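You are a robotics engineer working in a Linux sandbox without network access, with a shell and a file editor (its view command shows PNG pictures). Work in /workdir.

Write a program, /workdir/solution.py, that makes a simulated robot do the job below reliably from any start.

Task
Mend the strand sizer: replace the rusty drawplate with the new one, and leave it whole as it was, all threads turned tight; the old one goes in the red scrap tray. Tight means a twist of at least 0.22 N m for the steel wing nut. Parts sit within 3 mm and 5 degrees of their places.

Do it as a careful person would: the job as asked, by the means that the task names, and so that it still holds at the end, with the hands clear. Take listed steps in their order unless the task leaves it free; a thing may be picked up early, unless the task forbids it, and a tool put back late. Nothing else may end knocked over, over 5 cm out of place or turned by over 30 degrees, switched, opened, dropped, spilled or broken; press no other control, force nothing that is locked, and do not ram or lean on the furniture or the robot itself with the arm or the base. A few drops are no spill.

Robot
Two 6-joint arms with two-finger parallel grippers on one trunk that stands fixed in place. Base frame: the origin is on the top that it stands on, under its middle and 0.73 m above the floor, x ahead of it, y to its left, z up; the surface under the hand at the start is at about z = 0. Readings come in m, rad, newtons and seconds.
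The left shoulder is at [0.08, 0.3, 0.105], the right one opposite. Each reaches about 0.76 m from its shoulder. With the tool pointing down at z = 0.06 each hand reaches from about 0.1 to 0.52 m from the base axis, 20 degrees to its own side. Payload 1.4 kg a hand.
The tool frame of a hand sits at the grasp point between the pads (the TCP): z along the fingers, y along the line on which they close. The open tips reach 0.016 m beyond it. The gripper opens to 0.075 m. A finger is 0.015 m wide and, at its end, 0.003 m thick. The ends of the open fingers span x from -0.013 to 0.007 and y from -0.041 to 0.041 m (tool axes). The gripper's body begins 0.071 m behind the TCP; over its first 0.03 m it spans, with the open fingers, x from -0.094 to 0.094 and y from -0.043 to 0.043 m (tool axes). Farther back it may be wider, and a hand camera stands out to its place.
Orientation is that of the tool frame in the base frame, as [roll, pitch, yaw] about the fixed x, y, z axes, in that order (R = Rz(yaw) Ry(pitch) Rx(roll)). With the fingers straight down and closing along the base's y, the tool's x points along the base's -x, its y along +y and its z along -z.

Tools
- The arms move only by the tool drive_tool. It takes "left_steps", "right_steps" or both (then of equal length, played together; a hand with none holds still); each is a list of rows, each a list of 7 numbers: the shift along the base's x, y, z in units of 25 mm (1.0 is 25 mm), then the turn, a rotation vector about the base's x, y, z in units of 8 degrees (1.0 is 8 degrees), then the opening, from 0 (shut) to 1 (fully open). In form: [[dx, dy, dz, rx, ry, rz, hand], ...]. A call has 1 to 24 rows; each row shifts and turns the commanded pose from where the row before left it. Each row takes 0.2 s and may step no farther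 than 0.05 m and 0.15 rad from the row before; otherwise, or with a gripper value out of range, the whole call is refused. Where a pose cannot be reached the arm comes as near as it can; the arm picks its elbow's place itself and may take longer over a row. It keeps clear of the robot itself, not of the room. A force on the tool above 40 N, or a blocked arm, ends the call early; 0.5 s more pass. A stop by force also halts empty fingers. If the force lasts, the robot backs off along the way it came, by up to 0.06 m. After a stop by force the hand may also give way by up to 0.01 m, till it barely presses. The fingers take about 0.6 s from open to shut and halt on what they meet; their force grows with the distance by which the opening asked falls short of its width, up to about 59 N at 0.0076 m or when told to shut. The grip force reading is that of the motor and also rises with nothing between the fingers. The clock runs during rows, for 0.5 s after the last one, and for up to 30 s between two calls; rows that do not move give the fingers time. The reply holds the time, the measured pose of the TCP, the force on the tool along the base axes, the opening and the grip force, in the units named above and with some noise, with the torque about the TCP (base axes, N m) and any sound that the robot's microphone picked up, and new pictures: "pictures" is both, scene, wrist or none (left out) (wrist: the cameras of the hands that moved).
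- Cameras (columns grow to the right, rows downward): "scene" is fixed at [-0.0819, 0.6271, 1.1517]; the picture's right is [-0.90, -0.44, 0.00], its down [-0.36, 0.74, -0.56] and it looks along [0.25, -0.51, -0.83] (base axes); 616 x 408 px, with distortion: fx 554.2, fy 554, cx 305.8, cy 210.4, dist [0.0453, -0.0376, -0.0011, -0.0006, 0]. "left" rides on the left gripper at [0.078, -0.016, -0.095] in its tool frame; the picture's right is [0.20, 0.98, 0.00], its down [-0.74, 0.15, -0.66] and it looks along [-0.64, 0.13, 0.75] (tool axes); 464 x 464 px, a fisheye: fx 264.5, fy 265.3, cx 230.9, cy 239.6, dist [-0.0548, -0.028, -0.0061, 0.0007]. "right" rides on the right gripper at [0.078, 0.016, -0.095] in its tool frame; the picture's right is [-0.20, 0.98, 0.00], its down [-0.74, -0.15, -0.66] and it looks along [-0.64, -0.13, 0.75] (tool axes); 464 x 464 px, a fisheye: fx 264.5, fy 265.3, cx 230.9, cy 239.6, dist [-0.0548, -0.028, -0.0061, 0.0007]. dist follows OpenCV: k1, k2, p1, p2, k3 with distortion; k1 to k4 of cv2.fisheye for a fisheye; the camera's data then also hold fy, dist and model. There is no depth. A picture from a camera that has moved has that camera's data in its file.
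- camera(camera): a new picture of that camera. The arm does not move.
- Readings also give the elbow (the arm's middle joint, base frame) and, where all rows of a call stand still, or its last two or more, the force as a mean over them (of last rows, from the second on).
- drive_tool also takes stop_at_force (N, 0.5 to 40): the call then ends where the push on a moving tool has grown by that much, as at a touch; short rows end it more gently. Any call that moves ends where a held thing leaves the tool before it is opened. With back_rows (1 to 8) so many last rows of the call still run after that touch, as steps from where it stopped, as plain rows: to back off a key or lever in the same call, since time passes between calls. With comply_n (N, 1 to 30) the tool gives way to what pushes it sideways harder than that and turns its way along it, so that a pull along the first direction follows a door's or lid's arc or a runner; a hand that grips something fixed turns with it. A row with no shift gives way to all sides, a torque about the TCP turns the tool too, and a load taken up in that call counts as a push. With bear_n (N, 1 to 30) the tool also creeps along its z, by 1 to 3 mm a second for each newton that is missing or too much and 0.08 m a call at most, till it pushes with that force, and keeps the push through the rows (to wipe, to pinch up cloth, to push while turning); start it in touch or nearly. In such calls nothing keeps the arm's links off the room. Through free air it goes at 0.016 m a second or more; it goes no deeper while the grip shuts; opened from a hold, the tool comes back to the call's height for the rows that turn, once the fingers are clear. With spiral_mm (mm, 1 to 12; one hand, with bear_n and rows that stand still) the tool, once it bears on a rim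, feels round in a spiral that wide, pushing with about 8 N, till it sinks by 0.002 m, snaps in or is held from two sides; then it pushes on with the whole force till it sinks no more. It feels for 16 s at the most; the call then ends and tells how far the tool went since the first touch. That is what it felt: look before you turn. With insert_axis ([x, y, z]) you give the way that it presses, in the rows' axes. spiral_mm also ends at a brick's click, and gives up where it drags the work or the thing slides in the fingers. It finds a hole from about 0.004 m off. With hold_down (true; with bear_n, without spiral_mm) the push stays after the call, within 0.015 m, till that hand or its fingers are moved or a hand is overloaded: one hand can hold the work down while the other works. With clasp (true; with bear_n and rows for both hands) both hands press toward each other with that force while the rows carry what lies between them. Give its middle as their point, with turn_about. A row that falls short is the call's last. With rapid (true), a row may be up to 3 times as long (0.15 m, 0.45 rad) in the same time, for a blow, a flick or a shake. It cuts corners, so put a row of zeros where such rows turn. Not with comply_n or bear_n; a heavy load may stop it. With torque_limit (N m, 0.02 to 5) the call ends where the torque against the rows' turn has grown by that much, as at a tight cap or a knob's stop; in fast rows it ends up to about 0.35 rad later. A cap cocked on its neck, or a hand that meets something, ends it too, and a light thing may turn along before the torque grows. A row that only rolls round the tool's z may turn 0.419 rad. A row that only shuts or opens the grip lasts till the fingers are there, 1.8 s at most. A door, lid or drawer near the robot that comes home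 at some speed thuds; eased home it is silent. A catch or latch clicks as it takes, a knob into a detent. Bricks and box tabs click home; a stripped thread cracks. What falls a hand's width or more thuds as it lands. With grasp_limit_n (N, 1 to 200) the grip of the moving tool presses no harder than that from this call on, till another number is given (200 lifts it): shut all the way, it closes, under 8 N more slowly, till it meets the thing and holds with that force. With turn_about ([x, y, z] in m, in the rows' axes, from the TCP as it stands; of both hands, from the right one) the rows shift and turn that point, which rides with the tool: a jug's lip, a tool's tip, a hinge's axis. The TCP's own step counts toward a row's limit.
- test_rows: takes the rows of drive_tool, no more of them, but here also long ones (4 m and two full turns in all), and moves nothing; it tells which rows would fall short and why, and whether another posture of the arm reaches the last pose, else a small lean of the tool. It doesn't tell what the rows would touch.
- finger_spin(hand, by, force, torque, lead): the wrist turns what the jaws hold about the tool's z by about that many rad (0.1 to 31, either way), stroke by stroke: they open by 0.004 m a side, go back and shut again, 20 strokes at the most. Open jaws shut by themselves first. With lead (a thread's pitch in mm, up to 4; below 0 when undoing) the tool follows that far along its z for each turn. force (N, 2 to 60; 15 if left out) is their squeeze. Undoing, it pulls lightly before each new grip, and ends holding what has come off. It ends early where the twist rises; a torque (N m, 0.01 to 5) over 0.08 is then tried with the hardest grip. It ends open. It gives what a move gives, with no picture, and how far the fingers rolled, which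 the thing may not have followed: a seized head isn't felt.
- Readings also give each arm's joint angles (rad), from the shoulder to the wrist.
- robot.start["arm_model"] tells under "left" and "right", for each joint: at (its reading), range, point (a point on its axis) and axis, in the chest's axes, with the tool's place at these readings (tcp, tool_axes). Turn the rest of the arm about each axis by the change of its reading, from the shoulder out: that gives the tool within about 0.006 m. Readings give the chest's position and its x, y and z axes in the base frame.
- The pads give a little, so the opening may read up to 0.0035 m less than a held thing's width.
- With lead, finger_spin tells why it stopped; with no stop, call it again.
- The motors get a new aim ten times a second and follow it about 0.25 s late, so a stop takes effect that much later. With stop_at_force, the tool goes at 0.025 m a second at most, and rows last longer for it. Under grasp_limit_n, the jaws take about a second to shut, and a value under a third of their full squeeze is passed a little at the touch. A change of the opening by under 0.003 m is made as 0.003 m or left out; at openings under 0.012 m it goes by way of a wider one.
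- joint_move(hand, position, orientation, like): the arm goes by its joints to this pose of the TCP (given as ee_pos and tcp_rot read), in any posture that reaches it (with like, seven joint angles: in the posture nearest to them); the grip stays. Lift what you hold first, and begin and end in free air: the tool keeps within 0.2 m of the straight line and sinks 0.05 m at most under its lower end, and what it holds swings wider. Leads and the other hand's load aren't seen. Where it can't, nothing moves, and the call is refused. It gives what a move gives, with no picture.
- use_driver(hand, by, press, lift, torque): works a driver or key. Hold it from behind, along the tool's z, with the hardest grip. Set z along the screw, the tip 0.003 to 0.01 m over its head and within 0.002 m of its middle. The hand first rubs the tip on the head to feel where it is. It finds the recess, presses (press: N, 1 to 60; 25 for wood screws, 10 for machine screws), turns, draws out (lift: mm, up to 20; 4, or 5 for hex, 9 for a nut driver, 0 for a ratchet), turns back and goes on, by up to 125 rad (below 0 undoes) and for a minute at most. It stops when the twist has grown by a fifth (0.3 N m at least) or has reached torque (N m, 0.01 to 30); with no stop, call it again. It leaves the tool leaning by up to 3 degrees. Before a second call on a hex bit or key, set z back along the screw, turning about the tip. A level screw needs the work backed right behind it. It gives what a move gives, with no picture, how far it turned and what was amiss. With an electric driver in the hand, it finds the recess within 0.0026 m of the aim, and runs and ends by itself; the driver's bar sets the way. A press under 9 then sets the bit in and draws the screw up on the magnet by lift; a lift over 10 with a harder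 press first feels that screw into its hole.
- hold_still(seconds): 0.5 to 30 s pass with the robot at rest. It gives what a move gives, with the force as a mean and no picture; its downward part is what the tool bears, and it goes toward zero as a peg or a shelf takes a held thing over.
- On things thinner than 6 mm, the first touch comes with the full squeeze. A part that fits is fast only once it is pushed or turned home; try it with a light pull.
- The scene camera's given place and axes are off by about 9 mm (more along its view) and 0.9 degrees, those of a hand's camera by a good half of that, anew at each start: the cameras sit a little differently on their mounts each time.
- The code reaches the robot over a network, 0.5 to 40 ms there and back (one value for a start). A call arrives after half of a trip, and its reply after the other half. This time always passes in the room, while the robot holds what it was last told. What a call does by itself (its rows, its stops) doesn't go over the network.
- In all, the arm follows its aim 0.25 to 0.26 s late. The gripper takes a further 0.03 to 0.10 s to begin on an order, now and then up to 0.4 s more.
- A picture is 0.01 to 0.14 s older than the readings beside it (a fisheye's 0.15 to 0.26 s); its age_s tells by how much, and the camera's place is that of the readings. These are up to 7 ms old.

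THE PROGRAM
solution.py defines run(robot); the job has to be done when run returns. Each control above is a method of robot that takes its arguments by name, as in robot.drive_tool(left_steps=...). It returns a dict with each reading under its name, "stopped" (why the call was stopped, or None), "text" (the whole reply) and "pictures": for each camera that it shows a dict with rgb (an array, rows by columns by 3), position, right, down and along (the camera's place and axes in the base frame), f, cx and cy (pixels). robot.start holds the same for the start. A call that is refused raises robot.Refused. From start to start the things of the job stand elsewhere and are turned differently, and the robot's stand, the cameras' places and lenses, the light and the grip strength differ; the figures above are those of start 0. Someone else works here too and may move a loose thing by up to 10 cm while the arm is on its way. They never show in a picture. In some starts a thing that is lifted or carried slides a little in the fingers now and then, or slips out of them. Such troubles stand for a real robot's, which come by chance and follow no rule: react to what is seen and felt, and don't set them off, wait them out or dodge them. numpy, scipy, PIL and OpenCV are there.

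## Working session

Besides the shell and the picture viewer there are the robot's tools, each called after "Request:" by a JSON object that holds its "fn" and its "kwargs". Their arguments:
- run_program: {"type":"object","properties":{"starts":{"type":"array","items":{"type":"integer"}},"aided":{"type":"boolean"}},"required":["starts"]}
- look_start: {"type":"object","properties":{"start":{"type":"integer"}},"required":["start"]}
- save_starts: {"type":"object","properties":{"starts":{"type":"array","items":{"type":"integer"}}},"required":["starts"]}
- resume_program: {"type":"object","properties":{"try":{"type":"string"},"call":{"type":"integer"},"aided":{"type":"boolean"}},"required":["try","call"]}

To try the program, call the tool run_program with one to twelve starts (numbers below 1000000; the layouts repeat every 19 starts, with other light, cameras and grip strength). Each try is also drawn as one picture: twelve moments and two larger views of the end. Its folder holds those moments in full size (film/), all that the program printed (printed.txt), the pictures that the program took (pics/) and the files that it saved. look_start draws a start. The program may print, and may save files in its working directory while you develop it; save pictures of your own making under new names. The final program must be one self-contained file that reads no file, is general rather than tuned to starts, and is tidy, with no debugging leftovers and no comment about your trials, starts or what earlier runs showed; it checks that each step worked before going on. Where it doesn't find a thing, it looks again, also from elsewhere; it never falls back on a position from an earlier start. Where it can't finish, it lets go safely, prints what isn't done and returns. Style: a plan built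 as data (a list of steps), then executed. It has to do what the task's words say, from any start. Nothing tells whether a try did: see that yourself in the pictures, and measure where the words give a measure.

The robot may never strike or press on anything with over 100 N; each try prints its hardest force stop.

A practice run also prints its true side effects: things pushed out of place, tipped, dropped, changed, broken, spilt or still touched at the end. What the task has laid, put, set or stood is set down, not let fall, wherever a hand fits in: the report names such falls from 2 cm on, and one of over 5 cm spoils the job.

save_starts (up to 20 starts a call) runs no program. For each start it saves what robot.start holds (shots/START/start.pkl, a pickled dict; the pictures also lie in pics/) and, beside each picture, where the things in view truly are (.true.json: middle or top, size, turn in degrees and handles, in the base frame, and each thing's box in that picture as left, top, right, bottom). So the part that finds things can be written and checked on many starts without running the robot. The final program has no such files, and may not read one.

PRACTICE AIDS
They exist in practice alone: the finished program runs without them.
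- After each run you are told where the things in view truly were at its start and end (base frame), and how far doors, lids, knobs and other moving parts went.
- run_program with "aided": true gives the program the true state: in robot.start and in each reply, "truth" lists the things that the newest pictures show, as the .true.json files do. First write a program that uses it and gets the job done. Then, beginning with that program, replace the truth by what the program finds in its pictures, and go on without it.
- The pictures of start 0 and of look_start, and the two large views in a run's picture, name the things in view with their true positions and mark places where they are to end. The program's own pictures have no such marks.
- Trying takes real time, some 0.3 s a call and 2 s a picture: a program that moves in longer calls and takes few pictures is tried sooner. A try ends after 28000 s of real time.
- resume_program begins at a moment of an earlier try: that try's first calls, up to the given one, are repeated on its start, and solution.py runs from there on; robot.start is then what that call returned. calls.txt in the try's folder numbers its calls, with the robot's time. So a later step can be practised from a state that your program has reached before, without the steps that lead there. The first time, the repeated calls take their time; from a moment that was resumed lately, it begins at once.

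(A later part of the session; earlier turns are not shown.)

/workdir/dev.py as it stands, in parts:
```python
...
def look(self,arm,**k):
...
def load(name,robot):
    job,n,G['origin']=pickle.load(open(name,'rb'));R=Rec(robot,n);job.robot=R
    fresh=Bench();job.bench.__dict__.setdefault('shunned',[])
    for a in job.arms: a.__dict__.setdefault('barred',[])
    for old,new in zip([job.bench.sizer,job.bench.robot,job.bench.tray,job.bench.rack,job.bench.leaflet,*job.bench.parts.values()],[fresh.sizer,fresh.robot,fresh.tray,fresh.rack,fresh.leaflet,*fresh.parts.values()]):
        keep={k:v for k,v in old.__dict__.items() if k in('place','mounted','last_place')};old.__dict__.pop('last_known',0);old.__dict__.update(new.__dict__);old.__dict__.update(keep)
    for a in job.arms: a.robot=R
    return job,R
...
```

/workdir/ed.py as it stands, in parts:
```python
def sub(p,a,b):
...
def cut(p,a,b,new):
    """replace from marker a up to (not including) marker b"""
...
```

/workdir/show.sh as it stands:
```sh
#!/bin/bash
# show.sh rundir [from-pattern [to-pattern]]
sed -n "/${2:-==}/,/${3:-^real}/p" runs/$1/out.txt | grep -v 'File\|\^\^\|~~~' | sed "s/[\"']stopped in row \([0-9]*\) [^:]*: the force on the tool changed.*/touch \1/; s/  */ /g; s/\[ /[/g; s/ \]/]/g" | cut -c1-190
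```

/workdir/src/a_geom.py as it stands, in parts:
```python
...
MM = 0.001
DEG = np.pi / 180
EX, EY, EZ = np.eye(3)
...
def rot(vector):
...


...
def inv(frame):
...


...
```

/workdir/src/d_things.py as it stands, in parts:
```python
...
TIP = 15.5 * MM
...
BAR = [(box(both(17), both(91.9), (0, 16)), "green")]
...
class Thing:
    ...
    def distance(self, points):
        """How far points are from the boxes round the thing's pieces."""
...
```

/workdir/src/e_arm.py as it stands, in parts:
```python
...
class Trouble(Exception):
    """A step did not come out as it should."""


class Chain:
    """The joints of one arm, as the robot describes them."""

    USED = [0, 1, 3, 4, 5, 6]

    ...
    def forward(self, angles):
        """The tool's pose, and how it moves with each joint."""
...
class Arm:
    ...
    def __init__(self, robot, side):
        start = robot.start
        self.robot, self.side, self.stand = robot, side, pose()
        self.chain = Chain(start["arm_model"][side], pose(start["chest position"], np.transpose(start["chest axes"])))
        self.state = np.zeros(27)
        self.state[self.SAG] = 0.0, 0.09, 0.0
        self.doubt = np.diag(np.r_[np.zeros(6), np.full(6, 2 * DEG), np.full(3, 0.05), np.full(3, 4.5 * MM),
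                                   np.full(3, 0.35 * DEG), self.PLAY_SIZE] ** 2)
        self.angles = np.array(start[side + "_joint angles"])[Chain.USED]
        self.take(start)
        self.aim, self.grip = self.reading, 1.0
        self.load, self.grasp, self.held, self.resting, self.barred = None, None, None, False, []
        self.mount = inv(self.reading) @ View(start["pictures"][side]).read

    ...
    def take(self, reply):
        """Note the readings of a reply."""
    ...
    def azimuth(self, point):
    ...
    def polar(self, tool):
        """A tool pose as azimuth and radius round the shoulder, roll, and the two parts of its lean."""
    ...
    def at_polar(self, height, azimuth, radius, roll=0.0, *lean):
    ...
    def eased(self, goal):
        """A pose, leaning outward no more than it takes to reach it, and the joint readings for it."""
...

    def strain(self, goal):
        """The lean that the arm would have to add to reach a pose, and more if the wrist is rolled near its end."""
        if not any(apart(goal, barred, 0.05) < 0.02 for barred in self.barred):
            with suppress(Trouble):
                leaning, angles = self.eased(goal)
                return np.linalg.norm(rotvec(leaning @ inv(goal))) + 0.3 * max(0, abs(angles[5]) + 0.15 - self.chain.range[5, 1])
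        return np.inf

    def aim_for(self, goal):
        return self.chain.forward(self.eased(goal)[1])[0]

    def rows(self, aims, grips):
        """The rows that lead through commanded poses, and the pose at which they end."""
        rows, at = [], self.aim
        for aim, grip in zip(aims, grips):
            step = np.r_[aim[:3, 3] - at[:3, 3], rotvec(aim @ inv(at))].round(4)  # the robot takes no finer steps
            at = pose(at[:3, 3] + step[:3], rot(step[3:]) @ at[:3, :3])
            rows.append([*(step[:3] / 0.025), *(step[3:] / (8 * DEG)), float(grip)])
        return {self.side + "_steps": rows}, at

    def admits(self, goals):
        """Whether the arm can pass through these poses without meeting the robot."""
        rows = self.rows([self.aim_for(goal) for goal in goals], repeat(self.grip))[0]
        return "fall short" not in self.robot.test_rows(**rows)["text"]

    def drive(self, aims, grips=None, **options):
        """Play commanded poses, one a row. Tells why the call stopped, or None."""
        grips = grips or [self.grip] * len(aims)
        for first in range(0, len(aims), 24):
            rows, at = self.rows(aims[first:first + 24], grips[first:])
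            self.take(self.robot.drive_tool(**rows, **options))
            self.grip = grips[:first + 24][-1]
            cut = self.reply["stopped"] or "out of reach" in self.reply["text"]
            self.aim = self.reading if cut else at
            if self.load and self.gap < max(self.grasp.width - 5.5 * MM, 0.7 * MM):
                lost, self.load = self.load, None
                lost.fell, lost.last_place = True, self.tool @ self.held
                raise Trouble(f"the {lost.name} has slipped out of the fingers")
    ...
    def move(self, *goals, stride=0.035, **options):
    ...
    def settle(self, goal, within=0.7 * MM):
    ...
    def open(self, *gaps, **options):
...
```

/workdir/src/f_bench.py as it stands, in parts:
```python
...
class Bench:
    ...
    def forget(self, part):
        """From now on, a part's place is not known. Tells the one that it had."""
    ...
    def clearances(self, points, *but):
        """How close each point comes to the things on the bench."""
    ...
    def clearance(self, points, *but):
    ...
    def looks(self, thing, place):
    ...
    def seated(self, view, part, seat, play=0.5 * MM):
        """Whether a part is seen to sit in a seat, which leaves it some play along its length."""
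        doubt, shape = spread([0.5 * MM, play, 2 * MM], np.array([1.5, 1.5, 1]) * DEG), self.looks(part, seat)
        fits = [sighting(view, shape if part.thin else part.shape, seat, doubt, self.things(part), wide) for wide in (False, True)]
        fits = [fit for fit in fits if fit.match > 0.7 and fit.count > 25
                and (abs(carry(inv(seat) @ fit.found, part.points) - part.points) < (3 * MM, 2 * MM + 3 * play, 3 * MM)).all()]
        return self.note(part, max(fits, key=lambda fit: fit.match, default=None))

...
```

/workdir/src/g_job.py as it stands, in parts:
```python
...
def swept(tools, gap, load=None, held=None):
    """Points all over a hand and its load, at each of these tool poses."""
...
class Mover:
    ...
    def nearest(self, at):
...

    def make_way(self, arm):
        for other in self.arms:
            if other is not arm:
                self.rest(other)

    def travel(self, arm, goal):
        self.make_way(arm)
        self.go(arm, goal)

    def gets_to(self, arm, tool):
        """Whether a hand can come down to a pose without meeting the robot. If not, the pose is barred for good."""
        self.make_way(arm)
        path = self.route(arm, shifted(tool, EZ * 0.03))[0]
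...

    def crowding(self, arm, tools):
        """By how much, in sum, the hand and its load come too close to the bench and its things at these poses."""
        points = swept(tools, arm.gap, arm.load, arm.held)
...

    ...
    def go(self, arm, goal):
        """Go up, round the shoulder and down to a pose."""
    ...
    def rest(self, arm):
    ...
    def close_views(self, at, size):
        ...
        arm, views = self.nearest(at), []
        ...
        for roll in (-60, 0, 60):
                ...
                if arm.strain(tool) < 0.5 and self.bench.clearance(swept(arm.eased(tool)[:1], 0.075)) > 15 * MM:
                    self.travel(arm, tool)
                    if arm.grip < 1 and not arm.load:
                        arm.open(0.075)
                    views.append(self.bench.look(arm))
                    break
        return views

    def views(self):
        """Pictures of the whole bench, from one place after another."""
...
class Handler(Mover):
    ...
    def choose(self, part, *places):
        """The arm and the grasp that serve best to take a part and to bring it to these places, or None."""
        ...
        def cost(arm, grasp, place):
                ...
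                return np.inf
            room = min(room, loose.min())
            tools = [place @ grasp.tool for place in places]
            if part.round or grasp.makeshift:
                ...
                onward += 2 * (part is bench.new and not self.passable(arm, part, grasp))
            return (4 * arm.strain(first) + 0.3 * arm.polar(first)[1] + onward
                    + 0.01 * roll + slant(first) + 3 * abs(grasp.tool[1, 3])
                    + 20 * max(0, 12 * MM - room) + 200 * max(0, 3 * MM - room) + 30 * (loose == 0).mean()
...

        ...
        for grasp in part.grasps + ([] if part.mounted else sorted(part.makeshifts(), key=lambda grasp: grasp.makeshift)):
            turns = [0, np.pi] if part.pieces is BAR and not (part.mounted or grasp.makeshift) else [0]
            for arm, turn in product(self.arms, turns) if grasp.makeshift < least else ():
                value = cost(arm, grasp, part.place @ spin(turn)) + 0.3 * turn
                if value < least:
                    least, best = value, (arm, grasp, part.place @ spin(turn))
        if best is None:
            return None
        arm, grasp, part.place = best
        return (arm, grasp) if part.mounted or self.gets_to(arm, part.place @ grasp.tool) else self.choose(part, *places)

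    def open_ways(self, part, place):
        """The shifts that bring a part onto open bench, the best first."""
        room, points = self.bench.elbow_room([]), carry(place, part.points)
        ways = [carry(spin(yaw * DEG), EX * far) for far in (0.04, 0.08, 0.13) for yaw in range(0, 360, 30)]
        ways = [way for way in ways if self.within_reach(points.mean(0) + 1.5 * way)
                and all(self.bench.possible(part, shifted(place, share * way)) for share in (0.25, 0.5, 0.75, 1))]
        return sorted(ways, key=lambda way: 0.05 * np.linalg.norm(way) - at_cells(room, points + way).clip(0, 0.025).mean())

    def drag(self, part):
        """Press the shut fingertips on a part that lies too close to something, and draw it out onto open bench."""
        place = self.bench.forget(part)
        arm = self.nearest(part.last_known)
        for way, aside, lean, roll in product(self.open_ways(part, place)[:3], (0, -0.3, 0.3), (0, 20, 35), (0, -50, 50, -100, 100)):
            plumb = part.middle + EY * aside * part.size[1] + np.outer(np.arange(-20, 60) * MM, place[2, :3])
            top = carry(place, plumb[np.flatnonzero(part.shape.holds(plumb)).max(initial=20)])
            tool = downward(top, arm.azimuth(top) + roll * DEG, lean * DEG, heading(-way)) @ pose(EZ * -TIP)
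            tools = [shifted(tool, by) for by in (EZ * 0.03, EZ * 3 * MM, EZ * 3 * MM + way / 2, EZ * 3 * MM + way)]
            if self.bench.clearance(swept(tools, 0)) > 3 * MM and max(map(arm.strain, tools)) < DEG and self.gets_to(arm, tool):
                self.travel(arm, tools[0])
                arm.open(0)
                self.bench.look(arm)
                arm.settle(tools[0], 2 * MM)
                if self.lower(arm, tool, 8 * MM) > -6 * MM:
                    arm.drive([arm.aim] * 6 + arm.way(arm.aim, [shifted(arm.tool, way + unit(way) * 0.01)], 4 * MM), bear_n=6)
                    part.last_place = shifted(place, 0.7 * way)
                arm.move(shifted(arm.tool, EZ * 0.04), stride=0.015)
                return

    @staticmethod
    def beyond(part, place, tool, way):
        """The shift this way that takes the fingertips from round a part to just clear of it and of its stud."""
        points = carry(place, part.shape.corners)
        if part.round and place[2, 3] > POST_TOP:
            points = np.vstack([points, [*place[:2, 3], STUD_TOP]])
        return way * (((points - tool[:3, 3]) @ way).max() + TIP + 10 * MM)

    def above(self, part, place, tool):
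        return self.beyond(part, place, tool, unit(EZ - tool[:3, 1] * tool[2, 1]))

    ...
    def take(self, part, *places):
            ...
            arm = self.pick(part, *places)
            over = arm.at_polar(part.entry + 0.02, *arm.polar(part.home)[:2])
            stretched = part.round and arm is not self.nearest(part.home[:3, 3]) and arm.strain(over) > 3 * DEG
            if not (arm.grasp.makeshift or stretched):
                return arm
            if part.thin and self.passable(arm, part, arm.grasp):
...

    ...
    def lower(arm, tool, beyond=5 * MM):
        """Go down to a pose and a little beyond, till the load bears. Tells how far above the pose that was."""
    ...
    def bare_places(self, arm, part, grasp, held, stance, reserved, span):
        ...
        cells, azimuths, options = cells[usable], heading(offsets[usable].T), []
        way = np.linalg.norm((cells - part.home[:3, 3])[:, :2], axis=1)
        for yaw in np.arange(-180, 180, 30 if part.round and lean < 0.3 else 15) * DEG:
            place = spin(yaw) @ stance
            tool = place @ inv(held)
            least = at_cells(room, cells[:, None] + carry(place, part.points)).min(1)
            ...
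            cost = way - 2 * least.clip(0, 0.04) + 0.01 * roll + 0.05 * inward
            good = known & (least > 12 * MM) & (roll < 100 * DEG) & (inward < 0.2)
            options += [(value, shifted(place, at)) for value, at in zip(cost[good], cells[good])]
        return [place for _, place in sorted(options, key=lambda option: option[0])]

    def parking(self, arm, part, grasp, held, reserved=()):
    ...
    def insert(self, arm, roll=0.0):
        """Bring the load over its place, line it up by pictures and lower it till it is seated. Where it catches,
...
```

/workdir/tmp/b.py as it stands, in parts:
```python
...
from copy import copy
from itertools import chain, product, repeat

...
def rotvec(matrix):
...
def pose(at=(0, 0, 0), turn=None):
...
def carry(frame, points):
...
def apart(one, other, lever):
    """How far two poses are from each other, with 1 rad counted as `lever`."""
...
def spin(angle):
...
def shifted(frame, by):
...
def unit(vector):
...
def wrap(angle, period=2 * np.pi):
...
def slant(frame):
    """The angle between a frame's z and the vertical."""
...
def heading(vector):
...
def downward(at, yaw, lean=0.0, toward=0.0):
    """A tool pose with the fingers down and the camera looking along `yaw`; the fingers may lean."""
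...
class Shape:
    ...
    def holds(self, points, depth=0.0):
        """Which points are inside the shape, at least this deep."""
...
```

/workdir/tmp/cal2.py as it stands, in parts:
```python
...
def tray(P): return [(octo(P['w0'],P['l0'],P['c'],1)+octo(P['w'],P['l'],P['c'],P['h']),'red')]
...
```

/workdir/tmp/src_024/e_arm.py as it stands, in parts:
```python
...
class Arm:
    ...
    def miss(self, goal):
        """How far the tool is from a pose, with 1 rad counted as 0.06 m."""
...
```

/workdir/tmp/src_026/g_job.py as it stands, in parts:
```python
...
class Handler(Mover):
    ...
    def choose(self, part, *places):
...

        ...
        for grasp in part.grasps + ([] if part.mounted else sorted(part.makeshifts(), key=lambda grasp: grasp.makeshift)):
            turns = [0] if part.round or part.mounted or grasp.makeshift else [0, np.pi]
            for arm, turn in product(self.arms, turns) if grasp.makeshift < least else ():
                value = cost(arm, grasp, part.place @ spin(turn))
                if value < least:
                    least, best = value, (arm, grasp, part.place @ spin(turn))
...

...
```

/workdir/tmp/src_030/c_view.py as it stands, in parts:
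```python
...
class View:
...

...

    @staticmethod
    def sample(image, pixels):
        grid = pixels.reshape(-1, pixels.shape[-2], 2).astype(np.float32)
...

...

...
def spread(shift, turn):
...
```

```bash
cd /workdir && ./show.sh 034_start138 "== 9" | head -42; cat > tmp/q.py <<'E'
import pickle,sys,numpy as np
np.set_printoptions(precision=3,suppress=True,linewidth=200)
for s in (138,):
    log=pickle.load(open(f'runs/034_start{s}/log.pkl','rb'))
    c=0
    for i,(n,k,r) in enumerate(log):
        if 'out of reach' in r.get('text',''):
            side='left' if 'left_steps' in k else 'right'
            print(s,i,side,[l for l in r['text'].split('\n') if 'out of reach' in l][0][40:400],len(k[side+'_steps']));print('    ',np.array(log[i-1][2][side+'_ee_pos']),np.array(r[side+'_ee_pos']),np.array(r[side+'_tcp_rot']),np.array(r[side+'_joint angles']))
            c+=1
            if c>1: break
E
python3 tmp/q.py
```

```text
== 9 put_on right collar call 445 t=767.2 real 2502
 go #447 t=773.9 tool [-1.27 330.7 165.42] roll -1 lag [-1.8 1.4 0.3] F [1.1 0.32 -0.7] Tz -0.02 gap 55.4
 gets_to #448 t=773.9 right True [-80.52 -171.25 18.64] roll -44 lean 0
 choose #448 t=773.9 right collar right [0. 0. 18.5] w 21/42 makeshift 0.00 lean 0 roll -44
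 go #450 t=777.9 tool [-82.7 -171.86 43.74] roll -44 lag [-2.1 -0.6 3.9] F [-0.8 -0.11 -0.1] Tz 0.00 gap 66.6
 look 452 right tool [-84.66 -172.77 42.82] located True jump [-1.57 -0.84 -0.39 -0.15 0.32 0.1]
 follow #452 t=778.8 right collar False [-80.52 -171.25 0.14 0. -0. 30.01]
Trouble: the right collar is not where it was
 go #456 t=784.0 tool [-62.52 -176.5 116.58] roll -56 lag [-1.2 0.4 0.5] F [-1.38 -1.42 0.1] Tz 0.01 gap 62.6
 look 458 right tool [-62.66 -175.86 116.47] located True jump [-0.15 0.43 -0.11 0.08 0.02 0.08]
 go #459 t=787.7 tool [-66.22 -158.86 117.09] roll -0 lag [-0.4 -1.4 1.] F [-0.17 -2. -1.3] Tz -0.02 gap 74.5
 look 460 right tool [-66.25 -159.28 116.67] located True jump [-0.03 -0.42 -0.42 -0.05 0.06 -0.46]
 go #461 t=790.3 tool [-85.78 -150.47 117.56] roll 55 lag [-0.8 0.9 1.4] F [0.97 1.91 1.4] Tz -0.06 gap 74.5
 look 462 right tool [-85.38 -150.68 117.56] located True jump [0.4 -0.21 -0. 0.03 -0.06 -0.26]
 oddities #462 t=790.3 view 458 303@[-158. -198. 0.]
 oddities #462 t=790.3 view 460 305@[-158. -194. 0.]
 oddities #462 t=790.3 view 462 389@[-161. -192. 0.] 277@[-355. -138. 0.] 271@[-351. -112. 0.]
 go #465 t=797.9 tool [-139.61 -188. 59.15] roll -54 lag [-0.5 0.3 3.] F [0.1 0. 0.6] Tz 0.00 gap 74.5
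 look 466 right tool [-139.61 -188. 59.15] located False jump [0. 0. 0. -0. -0. 0.]
 go #468 t=802.4 tool [-151.39 -171. 197.27] roll -1 lag [-2.1 0.1 1.3] F [-0.39 -0.61 -2.] Tz -0.04 gap 74.5
 look 469 right tool [-151.6 -171.31 197.22] located True jump [-0.21 -0.31 -0.05 0.04 0.1 -0.33]
 ! 471 ['right hand out of reach, approached as far as the arm can: row 5 (row 5: the arm would meet the']
Trouble: the right arm was stopped: out of reach
 go #476 t=816.5 tool [-61.84 -178.48 114.27] roll -55 lag [-0.5 -1.5 -1.7] F [0.8 -0.09 -0.6] Tz 0.02 gap 74.5
 look 477 right tool [-61. -177.98 115.57] located True jump [0.84 0.5 1.3 0.2 -0.21 0.08]
 go #478 t=819.2 tool [-64.83 -159.25 113.92] roll 0 lag [1.4 -1.4 -1.8] F [-0.98 -1.21 -0.4] Tz -0.01 gap 74.5
 look 479 right tool [-65.57 -160.1 113.01] located True jump [-0.73 -0.85 -0.91 -0.2 0.23 -0.17]
 go #480 t=822.0 tool [-83.43 -152.72 114.44] roll 56 lag [1.6 -0.7 -1.6] F [1.08 1.12 0.3] Tz 0.01 gap 74.5
 look 481 right tool [-82.95 -153.05 114.44] located True jump [0.48 -0.33 -0. 0.02 -0.07 -0.38]
 oddities #481 t=822.0 view 477 294@[-155. -196. 0.]
 oddities #481 t=822.0 view 479 317@[-157. -193. 0.]
 oddities #481 t=822.0 view 481 387@[-161. -192. 0.] 273@[-352. -143. 0.] 267@[-361. -167. 0.]
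 go #484 t=830.3 tool [-138.18 -189.41 55.29] roll -53 lag [0.5 -0.9 -0.8] F [-0.7 -0.31 0.3] Tz -0.05 gap 74.5
 look 485 right tool [-138.18 -189.41 55.29] located False jump [0. 0. 0. -0. -0. 0.]
 go #487 t=835.5 tool [-148.69 -173.82 194.55] roll 1 lag [0.3 -2.5 -1.5] F [-0.69 -0.51 -1.3] Tz 0.01 gap 74.5
 look 488 right tool [-148.94 -174.1 194.58] located True jump [-0.25 -0.28 0.03 0.04 0.1 -0.26]
 ! 490 ['right hand out of reach, approached as far as the arm can: row 4 (row 4: the arm would meet the']
Trouble: the right arm was stopped: out of reach
 go #495 t=849.2 tool [-63.02 -175.71 117.07] roll -56 lag [-1.7 1.1 1.1] F [0.18 1.1 0.5] Tz 0.00 gap 74.5
 look 496 right tool [-62.26 -175.04 118.46] located True jump [0.77 0.67 1.39 0.24 -0.21 0.16]
 go #497 t=851.9 tool [-67.15 -157.33 115.71] roll -0 lag [-0.8 0.4 0.1] F [-0.09 -0.7 -0.4] Tz -0.02 gap 74.5
 look 498 right tool [-67.48 -158.55 114.7] located True jump [-0.33 -1.22 -1.01 -0.21 0.2 -0.67]
138 471 right ar as the arm can: row 5 (row 5: the arm would meet the robot's body; short by 0.006 m and 0.017 rad) 5
     [ 0.117 -0.165  0.198] [ 0.115 -0.164  0.064] [ 3.117 -0.005 -0.991] [ 1.382 -0.335  0.     2.347  1.15   1.557 -0.768]
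138 490 right ar as the arm can: row 4 (row 4: the arm would meet the robot's body; short by 0.019 m and 0.035 rad) 4
     [ 0.118 -0.167  0.193] [ 0.118 -0.168  0.073] [ 3.142  0.005 -0.99 ] [ 1.368 -0.382  0.     2.335  1.185  1.566 -0.784]
```

```bash
cd /workdir && ./show.sh 034_start134 "== 7" | awk '/choose #412/,/Trouble/' | head -30; echo; ./show.sh 034_start163 "== 7" | head -50 | cut -c1-140
```

```text
 choose #412 t=822.2 new plate right [-14.95 -33.9 27.5] w 55/75 makeshift 3.50 lean 15 roll -78
 go #414 t=831.8 tool [190.57 145.72 27.67] roll -79 lag [0.2 1.6 -1.1] F [-0.3 -1.6 0.2] Tz -0.00 gap 75.0
 look 416 right tool [191.08 146.16 29.07] located False jump [0. -0. -0. -0. 0. -0.]
 follow #416 t=832.5 new plate True [148.82 138.72 1.92 -46.56 80.68 47.47]
 settle #416 t=832.5 miss 1.0 tool [191.08 146.16 29.07] roll -79 lag [0.7 2. 0.3] F [-1.3 -1.7 -0.7] Tz 0.01 gap 75.0
 look 418 right tool [190.47 143.64 21.16] located False jump [0. -0. -0. -0. 0. -0.]
 follow #418 t=833.9 new plate True [149.28 137.42 1.29 -46.62 80.9 47.42]
 settle #423 t=838.1 miss 4.6 tool [190.23 143.39 19.94] roll -78 lag [-5.2 -4. 6.9] F [-0.2 0.3 11.] Tz 0.01 gap 75.0
Trouble: the fingers did not close on the new plate

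== 7 put_on new plate call 255 t=529.8 real 1619
 ! 256 ["right hand would fall short: row 18 (row 18: the arm would meet the robot's body; short by 0.01"]
 gets_to #256 t=529.8 right False [-0.58 -250.62 56.22] roll 131 lean 0
 choose #256 t=529.8 None
 choose #256 t=529.8 None
 open_ways #256 t=529.8 [[40.0, 0.0], [-69.0, -40.0], [35.0, 20.0], [-35.0, -20.0]]
 gets_to #257 t=529.8 right True [-0.58 -250.62 76.22] roll -50 lean 0
 go #261 t=549.0 tool [-0.04 -250.64 106.65] roll -50 lag [0.5 0. 0.4] F [0.2 -0.6 -0.3] Tz 0.00 gap 75.0
 look 263 right tool [0.66 -249.93 106.63] located True jump [0.7 0.71 0.08 0.15 -0.15 -0.09]
 settle #263 t=550.1 miss 1.6 tool [0.66 -249.93 106.63] roll -50 lag [0.5 0. 0.2] F [-0.6 0.6 0.3] Tz -0.03 gap 0.0
 ! 265 [touch 4
 lower #265 t=553.4 above 2.3 tool [0.4 -251.37 78.47] roll -50 lag [0. 0. 0.] F [-0.51 -1.3 2.3] Tz 0.01 gap 0.0
 drag #267 t=558.6 tool [49.56 -253.04 92.67] roll -60 lag [0.1 -0.3 -13.3] F [-0. -0.5 -1.2] Tz -0.03 gap 0.0
Trouble: no hand gets at the new plate
 go #271 t=562.6 tool [-4.49 -270.09 120.47] roll -54 lag [0. 0. 0.] F [0.9 0.69 0.6] Tz -0.04 gap 20.0
 look 273 right tool [-4.04 -269.35 120.41] located False jump [0. 0.01 -0. -0. 0. 0.]
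 truth [('drawplate', 2, -250, 34, -90.0, 5)]
 go #275 t=567.2 tool [15.21 -263.8 174.72] roll -0 lag [0.7 -0.1 1.] F [-0.2 0. -0.1] Tz 0.01 gap 75.0
 look 276 right tool [16.15 -263.74 174.99] located True jump [0.94 0.07 0.27 0.02 -0.24 -0.15]
 go #278 t=570.6 tool [17.63 -245.19 134.06] roll 54 lag [-0.6 -1.1 0.4] F [0.11 0.9 1.2] Tz 0.01 gap 75.0
 look 279 right tool [17.9 -245.23 134.52] located True jump [0.27 -0.04 0.47 0.03 -0.05 0.]
 seated #279 t=570.6 new plate False 
 seated #279 t=570.6 new plate False 
 seated #279 t=570.6 new plate False 
 go #282 t=578.9 tool [25.97 -270.46 161.23] roll -54 lag [0.2 0.1 1.2] F [0.7 -0.6 1.4] Tz 0.03 gap 75.0
 look 283 right tool [25.59 -270.17 161.16] located True jump [-0.37 0.3 -0.08 0.08 0.08 0.07]
 go #284 t=581.4 tool [43.37 -262.88 160.62] roll 0 lag [-0.6 -1. 0.7] F [-0.9 0.41 -0.5] Tz 0.04 gap 75.0
 look 285 right tool [43.73 -263.18 160.76] located True jump [0.36 -0.3 0.15 -0.07 -0.09 -0.06]
 go #286 t=584.1 tool [45.44 -242.35 159.9] roll 55 lag [0. -0.4 -0.1] F [-1.29 1.41 -0.9] Tz -0.00 gap 75.0
 look 287 right tool [46.29 -242.53 160.2] located True jump [0.85 -0.18 0.3 -0.04 -0.25 -0.41]
 oddities #287 t=584.1 view 283 556@[-248. -242. 0.] 293@[-6. -283. 21.] 223@[-5. -141. 0.]
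 oddities #287 t=584.1 view 285 269@[12. -280. 21.] 153@[-0. -160. 0.] 93@[136. -45. 0.]
 oddities #287 t=584.1 view 287 358@[19. -235. 5.] 194@[129. 24. 0.] 173@[-28. -377. 0.]
 go #289 t=590.1 tool [33.22 -16.61 187.22] roll 46 lag [0.6 -0.7 2.3] F [0. 0.5 -0.3] Tz -0.01 gap 75.0
 look 290 right tool [33.87 -17.58 187.34] located True jump [0.65 -0.97 0.13 -0.23 -0.17 -0.15]
 go #291 t=592.5 tool [32.96 -17.2 185.91] roll -24 lag [0.1 -1.2 0.9] F [0.31 1.1 1.5] Tz 0.02 gap 75.0
 look 292 right tool [32.03 -17.04 186.34] located True jump [-0.93 0.16 0.43 0.01 0.06 0.67]
 go #293 t=595.0 tool [33.14 -16.54 185.5] roll -90 lag [-0.3 -0.5 0.7] F [-0.9 0.01 -0.2] Tz 0.00 gap 75.0
 look 294 right tool [32.37 -16.16 186.17] located True jump [-0.77 0.38 0.67 0.13 -0.01 0.19]
 oddities #294 t=595.0 view 290 383@[131. 11. 0.] 346@[-223. 113. 0.] 121@[1. -98. 22.]
 oddities #294 t=595.0 view 292 360@[18. -305. 0.] 281@[131. 18. 0.] 94@[-22. -135. 0.]
 oddities #294 t=595.0 view 294 376@[121. 7. 0.] 124@[7. -312. 21.]
 go #296 t=601.2 tool [87.05 -193.54 166.78] roll 1 lag [-0.5 -1.2 1.9] F [0.9 -0.41 0.9] Tz -0.02 gap 75.0
 go #298 t=606.2 tool [29.13 303.11 186.23] roll -45 lag [0.8 -0.2 1.3] F [-0.7 -0.5 0.6] Tz -0.03 gap 75.0
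 look 299 left tool [29.02 302.8 187.01] located True jump [-0.11 -0.32 0.77 0.19 0.08 0.08]
 go #300 t=608.9 tool [29.83 301.68 187.41] roll 25 lag [1.2 -0.5 2.4] F [0.89 -1.41 1.6] Tz -0.03 gap 75.0
 look 301 left tool [26.59 295.1 191.39] located True jump [-3.24 -6.57 3.97 2.01 0.38 -2.28]
 go #303 t=613.5 tool [31.11 275.89 186.69] roll 90 lag [1.2 0.6 1.8] F [-0.5 0.2 0.2] Tz 0.03 gap 75.0
 look 304 left tool [31.11 275.88 186.69] located False jump [-0. -0. -0. 0. 0. -0.]
 oddities #304 t=613.5 view 299 158@[-176. 384. 0.] 104@[127. 31. 0.] 83@[9. 351. 0.]
```

```bash
cd /workdir && cat > tmp/e.py <<'E'
import sys;sys.path.insert(0,'/workdir')
from ed import *
sub('a','from itertools import chain, product, repeat','from itertools import chain, product')
sub('e','''    """A step did not come out as it should."""

''','''    """A step did not come out as it should."""


class OutOfReach(Trouble):
    """An arm fell short of a pose, so as not to meet the robot."""

''')
cut('e','''    def strain(self, goal):''','''    @staticmethod
    def line(''','''    def strain(self, goal):
        """The lean that the arm would have to add to reach a pose. It counts more if the wrist is rolled near its
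        end, or if the arm has fallen short of a pose close by."""
        try:
            leaning, angles = self.eased(goal)
        except Trouble:
            return np.inf
        missed = sum(max(0, 1 - apart(pose([*goal[:2, 3], miss[2, 3]], goal), miss, 0.08) / 0.06) for miss in self.missed)
        return np.linalg.norm(rotvec(leaning @ inv(goal))) + 0.3 * max(0, abs(angles[5]) + 0.15 - self.chain.range[5, 1]) + missed

    def aim_for(self, goal):
        return self.chain.forward(self.eased(goal)[1])[0]

    def drive(self, aims, grips=None, **options):
        """Play commanded poses, one a row. Tells why the call stopped, or None."""
        grips = grips or [self.grip] * len(aims)
        for first in range(0, len(aims), 24):
            rows, at = [], self.aim
            for aim, grip in zip(aims[first:first + 24], grips[first:]):
                step = np.r_[aim[:3, 3] - at[:3, 3], rotvec(aim @ inv(at))].round(4)  # the robot takes no finer steps
                at = pose(at[:3, 3] + step[:3], rot(step[3:]) @ at[:3, :3])
                rows.append([*(step[:3] / 0.025), *(step[3:] / (8 * DEG)), float(grip)])
            self.take(self.robot.drive_tool(**{self.side + "_steps": rows}, **options))
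            stopped, short = self.reply["stopped"], "out of reach" in self.reply["text"]
            self.grip, self.aim = rows[-1][6], self.reading if stopped or short else at
            if self.load and self.gap < max(self.grasp.width - 5.5 * MM, 0.7 * MM):
                lost, self.load = self.load, None
                lost.fell, lost.last_place = True, self.tool @ self.held
                raise Trouble(f"the {lost.name} has slipped out of the fingers")
            if stopped:
                return stopped
            if short:
                self.missed.append(self.tool @ inv(self.reading) @ aims[-1])
                raise OutOfReach(f"the {self.side} arm would meet the robot")
        return None

''')
sub('e','self.resting, self.barred = None','self.resting, self.missed = None')
cut('g','''    def make_way(self, arm):''','''    def crowding(''','''    def travel(self, arm, goal):
        for other in self.arms:
            if other is not arm:
                self.rest(other)
        self.go(arm, goal)

''')
sub('g','''                    self.travel(arm, tool)
                    if arm.grip < 1 and not arm.load:
                        arm.open(0.075)
                    views.append(self.bench.look(arm))
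                    break
''','''                    with suppress(OutOfReach):
                        self.travel(arm, tool)
                        if arm.grip < 1 and not arm.load:
                            arm.open(0.075)
                        views.append(self.bench.look(arm))
                        break
''')
sub('g','''        if best is None:
            return None
        arm, grasp, part.place = best
        return (arm, grasp) if part.mounted or self.gets_to(arm, part.place @ grasp.tool) else self.choose(part, *places)
''','''        if best is None:
            return None
        arm, grasp, part.place = best
        return arm, grasp

    def stretched(self, arm, part):
        """Whether an arm would have to lean over a nut's or collar's stud, which is closer to the other one."""
        over = arm.at_polar(part.entry + 0.02, *arm.polar(part.home)[:2])
        return part.round and arm is not self.nearest(part.home[:3, 3]) and arm.strain(over) > 3 * DEG
''')
sub('g','''            over = arm.at_polar(part.entry + 0.02, *arm.polar(part.home)[:2])
            stretched = part.round and arm is not self.nearest(part.home[:3, 3]) and arm.strain(over) > 3 * DEG
            if not (arm.grasp.makeshift or stretched):
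''','''            if not (arm.grasp.makeshift or self.stretched(arm, part)):
''')
sub('g','''            room = min(room, loose.min())
''','''            room, strain = min(room, loose.min()), arm.strain(first)
            if part.round and strain > 4 * DEG and not (grasp.makeshift or part.mounted):
                return np.inf
''')
sub('g','''            return (4 * arm.strain(first) + 0.3 * arm.polar(first)[1] + onward
''','''            return (4 * strain + 0.3 * arm.polar(first)[1] + onward + self.stretched(arm, part)
''')
sub('g','''            turns = [0, np.pi] if part.pieces is BAR and not (part.mounted or grasp.makeshift) else [0]
            for arm, turn in product(self.arms, turns) if grasp.makeshift < least else ():
                value = cost(arm, grasp, part.place @ spin(turn)) + 0.3 * turn
''','''            turns = [0] if part.round or part.mounted or grasp.makeshift else [0, np.pi]
            for arm, turn in product(self.arms, turns) if grasp.makeshift < least else ():
                value = cost(arm, grasp, part.place @ spin(turn)) + (3 if part is bench.new else 0.3) * turn
''')
cut('g','''    def open_ways(self, part, place):''','''    @staticmethod
    def beyond(''','''    def open_ways(self, part, place):
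        """The shifts that bring a part ever farther from the things near it and well within reach, the best first."""
        bench, options = self.bench, []
        points = carry(place, part.points) * (1, 1, 0) + EZ * 3 * MM
        for far, yaw in product((0.04, 0.08, 0.12), range(0, 360, 30)):
            way = carry(spin(yaw * DEG), EX * far)
            crowding = [(0.025 - bench.clearances(points + share * way)).clip(0).mean() for share in np.linspace(0, 1, 5)]
            end = points.mean(0) + way
            outlying = max(0, abs(self.nearest(end).polar(pose(end))[1] - 0.3) - 0.12, 0.09 - carry(inv(bench.robot.place), end)[0])
            if (np.diff(crowding) < 2 * MM).all():
                options.append((crowding[-1] + 0.05 * far + 0.2 * outlying, way))
        return [way for _, way in sorted(options, key=lambda option: option[0])]

    def drag(self, part):
        """Press the shut fingertips on a part that lies too close to something, and draw it out onto open bench.
        Nothing is dragged that stands on its edge, or with which the tray would come along."""
        place, arm = self.bench.forget(part), self.nearest(part.last_known)
        if part.thin and slant(place) < 45 * DEG or self.bench.tray.distance(part.last_known * (1, 1, 0)) < MM:
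            return
        for way, aside, lean, roll in product(self.open_ways(part, place)[:6], (0, -0.3, 0.3), (0, 20, 35), (0, -50, 50, -100, 100)):
            plumb = part.middle + EY * aside * part.size[1] + np.outer(np.arange(-20, 60) * MM, place[2, :3])
            top = carry(place, plumb[np.flatnonzero(part.shape.holds(plumb)).max(initial=20)])
            tool = downward(top, arm.azimuth(top) + roll * DEG, lean * DEG, heading(-way)) @ pose(EZ * -TIP)
            tools = [shifted(tool, by) for by in (EZ * 0.04, EZ * 3 * MM, EZ * 3 * MM + way / 2, EZ * 3 * MM + way)]
            untried = all(apart(tools[-1], tried, 0) > 0.035 for tried in part.tried)
            if untried and self.bench.clearance(swept(tools, 0)) > 3 * MM and max(map(arm.strain, tools)) < DEG:
                part.tried.append(tools[-1])
                arm.open(0)
                self.travel(arm, tools[0])
                self.bench.look(arm)
                arm.settle(tools[0], 2 * MM)
                if self.lower(arm, tool, 8 * MM) > -6 * MM:
                    part.last_place = shifted(place, 0.7 * way)
                    arm.drive([arm.aim] * 6 + arm.way(arm.aim, [shifted(arm.tool, way + unit(way) * 0.01)], 4 * MM), bear_n=6)
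                arm.move(shifted(arm.tool, EZ * 0.04), stride=0.015)
                return

''')
sub('g','''        way = np.linalg.norm((cells - part.home[:3, 3])[:, :2], axis=1)
''','''        way = np.linalg.norm((cells - part.home[:3, 3])[:, :2], axis=1)
        if self.stretched(arm, part):
            way += 3 * (np.linalg.norm((cells - self.nearest(part.home[:3, 3]).shoulder)[:, :2], axis=1) - 0.38).clip(0)
''')
sub('g','''            good = known & (least > 12 * MM) & (roll < 100 * DEG) & (inward < 0.2)
''','''            good = known & (least > 12 * MM) & (roll < 100 * DEG) & (inward < 0.2)
            if part is bench.new:  # so that this hand can take it by the end that serves to pass it on
                good &= abs(wrap(heading(place[:3, 1] * arm.shoulder[1]) - azimuths)) < 105 * DEG
''')
sub('f','''        doubt, shape = spread([0.5 * MM, play, 2 * MM], np.array([1.5, 1.5, 1]) * DEG), self.looks(part, seat)
''','''        doubt, shape = spread([0.5 * MM, play, 2 * MM], np.array([1.5, 1.3 + 0.4 * play / MM, 1]) * DEG), self.looks(part, seat)
''')
sub('f','''< (3 * MM, 2 * MM + 3 * play, 3 * MM)).all()]''','''< (2.7 * MM + 0.7 * play, 2 * MM + 3 * play, 3 * MM)).all()]''')
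sub('f','''which leaves it some play along its length."""''','''which leaves it some play to slide along and to lean."""''')
E
python3 tmp/e.py; python3 - <<'E'
s=open('/workdir/dev.py').read()
import re
s=re.sub(r"traced\(Mover,'gets_to'.*\n","",s)
s=s.replace("setdefault('barred',[])","setdefault('missed',[])")
open('/workdir/dev.py','w').write(s)
E
grep -n "picture=\|barred\|admits" src/*.py; cat src/c_view.py | sed -n 1,237p
```

```text
from b_solids import *  # dev


# ---------------------------------------------------------------- pictures

CELL, SPAN = 2.5 * MM, 0.55
GRID = np.stack(np.meshgrid(*[np.arange(-SPAN, SPAN, CELL)] * 2, [0.0]), axis=-1)[:, :, 0]


class View:
    """One picture with its lens. `pose` and `doubt` tell where the camera was, `blinds` what is in its way."""

    def __init__(self, shot):
        self.fisheye = shot.get("model") == "fisheye"
        self.focal = np.array([shot["f"], shot.get("fy", shot["f"])])
        self.centre = np.array([shot["cx"], shot["cy"]])
        self.dist = np.array(shot.get("dist", np.zeros(5)), float)
        axes = np.column_stack([shot["right"], shot["down"], shot["along"]])
        self.read = pose(shot["position"], Rotation.from_matrix(axes).as_matrix())
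        self.pose, self.doubt, self.blinds = self.read, spread(10 * MM, DEG), []
        self.rgb = np.asarray(shot["rgb"], np.float32)
        self.size = np.array(self.rgb.shape[1::-1])
        lit = (cv2.blur(self.rgb.max(2), (5, 5)) > 14).astype(np.uint8)
        rim = cv2.convexHull(cv2.findNonZero(lit))
        self.field = cv2.erode(cv2.fillConvexPoly(np.zeros_like(lit), rim, 1), np.ones((11, 11), np.uint8),
                               borderValue=0)
        self.rgb *= 110 / np.median(self.rgb[self.field > 0])
        logs = np.log(cv2.GaussianBlur(self.rgb, (0, 0), 0.8) + 8)
        self.tint = np.dstack([logs[..., 0] - logs[..., 1], logs[..., 2] - logs[..., 1]])
        self.tint -= np.median(self.tint[self.field > 0], axis=0).clip(-0.45, 0.45)
        self.smooth = cv2.GaussianBlur(self.rgb, (0, 0), 0.6)

    def project(self, points):
        """Pixels of points that are given in the camera's frame."""
        k, flat, depth = self.dist, points[..., :2], points[..., 2:]
        if self.fisheye:
            radius = np.linalg.norm(flat, axis=-1, keepdims=True) + 1e-12
            angle = np.minimum(np.arctan2(radius, depth), 1.3)
            flat = flat / radius * angle * np.polyval([*k[3::-1], 1], angle ** 2)
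        else:
            flat = flat / np.maximum(depth, 1e-3)
            square = np.minimum((flat ** 2).sum(-1, keepdims=True), 1)
            flat = (flat * (np.polyval([k[4], k[1], k[0], 1], square) + 2 * (flat @ k[[3, 2]])[..., None])
                    + square * k[[3, 2]])
        return flat * self.focal + self.centre

    def rays(self, pixels):
        undo = cv2.fisheye.undistortPoints if self.fisheye else cv2.undistortPoints
        flat = undo(((pixels - self.centre) / self.focal).reshape(-1, 1, 2), np.eye(3), self.dist)
        return unit(np.column_stack([flat.reshape(-1, 2), np.ones(len(flat))]))

    @staticmethod
    def sample(image, pixels):
        grid = pixels.reshape(-1, pixels.shape[-2], 2).astype(np.float32)
        values = cv2.remap(image, grid, None, cv2.INTER_LINEAR, borderMode=cv2.BORDER_REPLICATE)
        return values.reshape(pixels.shape[:-1] + image.shape[2:])

    def shows(self, pixels):
        return (self.sample(self.field, pixels) > 0) & (abs(pixels / self.size - 0.5) < 0.495).all(-1)

    def coloured(self, colour):
        """Which pixels have one of the bright colours."""
        tint = np.array(TINT[colour])
        share = self.tint @ tint / (tint @ tint)
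        aside = abs(self.tint @ (tint[::-1] * [1, -1])) / (tint @ tint)
        return ((share > 0.5) & (aside < 0.3 * share + 0.05)).astype(np.uint8)

    def among(self, things):
        """The shapes that may be in the way, with their poses in the camera's frame."""
        return self.blinds + [(thing.shape, inv(self.pose) @ thing.place) for thing in things]

    def overhead(self, image, height=0.0):
        """An image of this view, laid on a level plane and seen from above, on the cells of GRID."""
        seen = carry(inv(self.pose), GRID + EZ * height)
        pixels = self.project(seen)
        return self.sample(image, pixels) * (self.shows(pixels) & (seen[..., 2] > 0.5 * np.linalg.norm(seen, axis=-1)))


def cast(things, rays):
    """Depth and colour of what rays from the camera meet; things are (shape, pose in the camera's frame)."""
    depth, colour = np.full(len(rays), np.inf), np.zeros(len(rays), int)
    for shape, place in things:
        reach, piece = shape.cast(inv(place)[:3, 3], rays @ place[:3, :3])
        colour = np.where(reach < depth, shape.colour[piece], colour)
        depth = np.minimum(depth, reach)
    return depth, colour


class Outline:
    """Points on the edges of a shape that the camera should see, and the colours on their two sides."""

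    def __init__(self, view, shape, place, others=(), most=1000, margin=3.0):
        edges, share = shape.outline(inv(place)[:3, 3], 2.5 / view.focal[0], most)
        a, b = shape.corners[shape.ends[edges, 0]], shape.corners[shape.ends[edges, 1]]
        points = a + share[:, None] * (b - a)
        seen = carry(place, points)
        pixels = view.project(seen)
        along = unit(view.project(carry(place, points + 0.2 * MM * unit(b - a))) - pixels)
        across = along[:, ::-1] * [-1, 1]
        keep = view.shows(pixels) & (seen[:, 2] > 0.01) if len(edges) else np.zeros(0, bool)
        colours = np.zeros((2, len(edges)), int)
        if keep.any():
            things, distance = [(shape, place), *others], np.linalg.norm(seen, axis=1)
            keep &= cast(things, unit(seen))[0] > distance - 0.5 * MM
            for side, sign in enumerate((-1, 1)):
                colours[side] = cast(things, view.rays(pixels + sign * 1.2 * across))[1]
                if others:
                    keep &= cast(others, view.rays(pixels + sign * margin * across))[0] > distance - 6 * MM
        self.view, self.edges, self.share = view, edges[keep], share[keep]
        self.points, self.across, self.colours = points[keep], across[keep], colours[:, keep]
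        mirror, black = (self.colours == COLOURS.index(colour) for colour in ("steel", "black"))
        self.step = (TINTS[self.colours[1]] - TINTS[self.colours[0]]) * ~(mirror | black).any(0)[:, None]
        self.rise = black[0] * 1.0 - black[1]
        self.border = self.colours[0] != self.colours[1]

    def pixels(self, place):
        return self.view.project(carry(place, self.points))

    def profile(self, image, pixels, offsets):
        along = self.across[:, ::-1] * [-1, 1]
        line = pixels[:, None] + offsets[:, None] * self.across[:, None]
        return sum(self.view.sample(image, line + t * along[:, None]) for t in (-1.3, 0, 1.3)) / 3

    def evidence(self, pixels, reach):
        """For offsets across each edge point: how much the picture there looks like that edge (0 to 1)."""
        offsets = np.arange(-reach - 2, reach + 2.1, 0.5)
        rgb, tint = (self.profile(image, pixels, offsets) for image in (self.view.smooth, self.view.tint))
        slope = rgb[:, 6:-2] - rgb[:, 2:-6]
        level = (rgb[:, 8:] + rgb[:, :-8]).mean(2) / 2
        contrast = np.linalg.norm(slope, axis=2) / (level + 30)
        score = contrast / (contrast + 0.25)
        size = np.linalg.norm(self.step, axis=1)
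        agree = ((tint[:, 8:] - tint[:, :-8]) * self.step[:, None]).sum(2) / (size[:, None] ** 2 + 1e-6)
        score = np.where(size[:, None] > 0.2, (0.4 + 0.6 * score) * (agree * 1.6).clip(0, 1), 0.8 * score)
        score *= (self.rise[:, None] * slope.sum(2) >= 0) | (size[:, None] > 0.2)
        return offsets[4:-4], score, contrast

    def find(self, pixels, reach):
        """Offset (px) of the picture's edge from each point, and the trust in it."""
        offsets, score, contrast = self.evidence(pixels, reach + 0.5)
        peak = (contrast[:, 1:-1] >= contrast[:, :-2]) & (contrast[:, 1:-1] > contrast[:, 2:])
        merit = peak * score[:, 1:-1] * np.exp(-0.5 * (offsets[1:-1] / (0.8 * reach)) ** 2)
        rows, best = np.arange(len(pixels)), merit.argmax(1) + 1
        before, at, after = (contrast[rows, best + k] for k in (-1, 0, 1))
        fine = (0.25 * (before - after) / np.minimum(before - 2 * at + after, -1e-6)).clip(-0.25, 0.25)
        trust = np.where(merit.max(1) > 0, ((score[rows, best] - 0.12) / 0.4).clip(0, 1), 0)
        return offsets[best] + fine, trust

    def slopes(self, place):
        """How each point's offset changes with a small motion of the shape in its own frame."""
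        here = self.pixels(place)
        return np.column_stack([((self.pixels(place @ motion(d)) - here) * self.across).sum(1)
                                for d in np.eye(6) * 1e-5]) / 1e-5


class Fit:
    """Moves a shape till its edges lie on the picture's. `doubt` is the covariance of its pose (own frame)."""

    def __init__(self, view, shape, place, doubt, others=(), reaches=(8, 5, 3, 2, 1.5)):
        start, stiff = place, np.linalg.inv(doubt)
        self.place, self.info, self.match, self.firm, self.count = place, np.zeros((6, 6)), 0.0, 0.0, 0
        for reach in reaches:
            self.outline = line = Outline(view, shape, place, others, margin=min(reach, 4) + 1)
            if len(line.points) < 8:
                return
            found, trust = line.find(line.pixels(place), reach)
            slopes, astray = line.slopes(place), six_of(inv(start) @ place)
            step = np.zeros(6)
            for scale in np.maximum(reach * np.array([0.7, 0.5, 0.35, 0.25, 0.25]), 0.45):
                weight = trust / (1 + ((found - slopes @ step) / scale) ** 2) ** 2 / max(1.5, reach) ** 2
                info = slopes.T @ (weight[:, None] * slopes)
                step = np.linalg.solve(info + stiff, slopes.T @ (weight * found) - stiff @ astray)
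            place = place @ motion(step)
        self.miss, self.trust = found - slopes @ step, trust
        self.good = (abs(self.miss) < 0.9) & (trust > 0.2)
        self.place, self.info, self.count = place, info, int(self.good.sum())
        self.match = self.good[line.border].mean() if line.border.any() else 0.0
        pull = slopes[line.border, :3] ** 2
        self.firm = (self.good[line.border] @ pull / (pull.sum(0) + 1e-3 * pull.sum() + 1e-9)).min()


def spread(shift, turn):
    return np.diag(np.r_[np.broadcast_to(shift, 3), np.broadcast_to(turn, 3)] ** 2)


def adjoint(frame):
    """Maps a small motion given in `frame` to the same motion given in its parent."""
    turn, out = frame[:3, :3], np.zeros((6, 6))
    out[:3, :3] = out[3:, 3:] = turn
    out[:3, 3:] = np.cross(frame[:3, 3], turn.T).T
    return out


def moved_doubt(frame, doubt):
    return adjoint(frame) @ doubt @ adjoint(frame).T


def likeness(line, places, width=None):
    """How well an outline lies on the picture at each of many poses; the closer the poses, the finer the test."""
    view = line.view
    pixels = view.project(np.einsum("nij,mj->nmi", places[:, :3, :3], line.points) + places[:, None, :3, 3])
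    width = width or np.clip(0.5 * (pixels * line.across).sum(2).std(0).mean(), 1.5, 9)
    out, back = pixels + width * line.across, pixels - width * line.across
    size = (line.step ** 2).sum(1)
    tinted = size > 0.04
    score = np.zeros(pixels.shape[:2])
    if tinted.any():
        change = view.sample(view.tint, out[:, tinted]) - view.sample(view.tint, back[:, tinted])
        score[:, tinted] = (1.4 * (change * line.step[tinted]).sum(2) / size[tinted]).clip(0, 1)
    if not tinted.all():
        a, b = (view.sample(view.smooth, side[:, ~tinted]).mean(2) for side in (out, back))
        change = (a - b) / ((a + b) / 2 + 30)
        change = np.where(line.rise[~tinted] != 0, change * line.rise[~tinted], 0.6 * abs(change)).clip(0)
        score[:, ~tinted] = change / (change + 0.15)
    return score.mean(1)


def search(sights, shape, doubt, rounds=5, tries=900):
    """A rough correction of a pose with a wide doubt: random ones are drawn ever closer round the best of the last draw.

    A sight is a view, the shape's pose in the frame of its camera, and the other things in that frame.
    """
    chance = np.random.default_rng(0)
    stiff, mean, scatter = np.linalg.inv(doubt), np.zeros(6), doubt
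    for _ in range(rounds):
        lines = [(Outline(view, shape, place @ motion(mean), others, most=400), place) for view, place, others in sights]
        lines = [(line, place) for line, place in lines if len(line.points) >= 8]
        if not lines:
            break
        for _ in range(2):
            sixes = mean + chance.standard_normal((tries, 6)) @ np.linalg.cholesky(scatter).T
            moves = np.tile(np.eye(4), (tries, 1, 1))
            moves[:, :3, 3], moves[:, :3, :3] = sixes[:, :3], rot(sixes[:, 3:])
            score = np.mean([likeness(line, place @ moves) for line, place in lines], axis=0)
            best = sixes[np.argsort(0.002 * ((sixes @ stiff) * sixes).sum(1) - score)[:tries // 25]]
            mean, scatter = best[:tries // 75].mean(0), 1.3 * np.cov(best.T) + 1e-4 * doubt
    return motion(mean)
```

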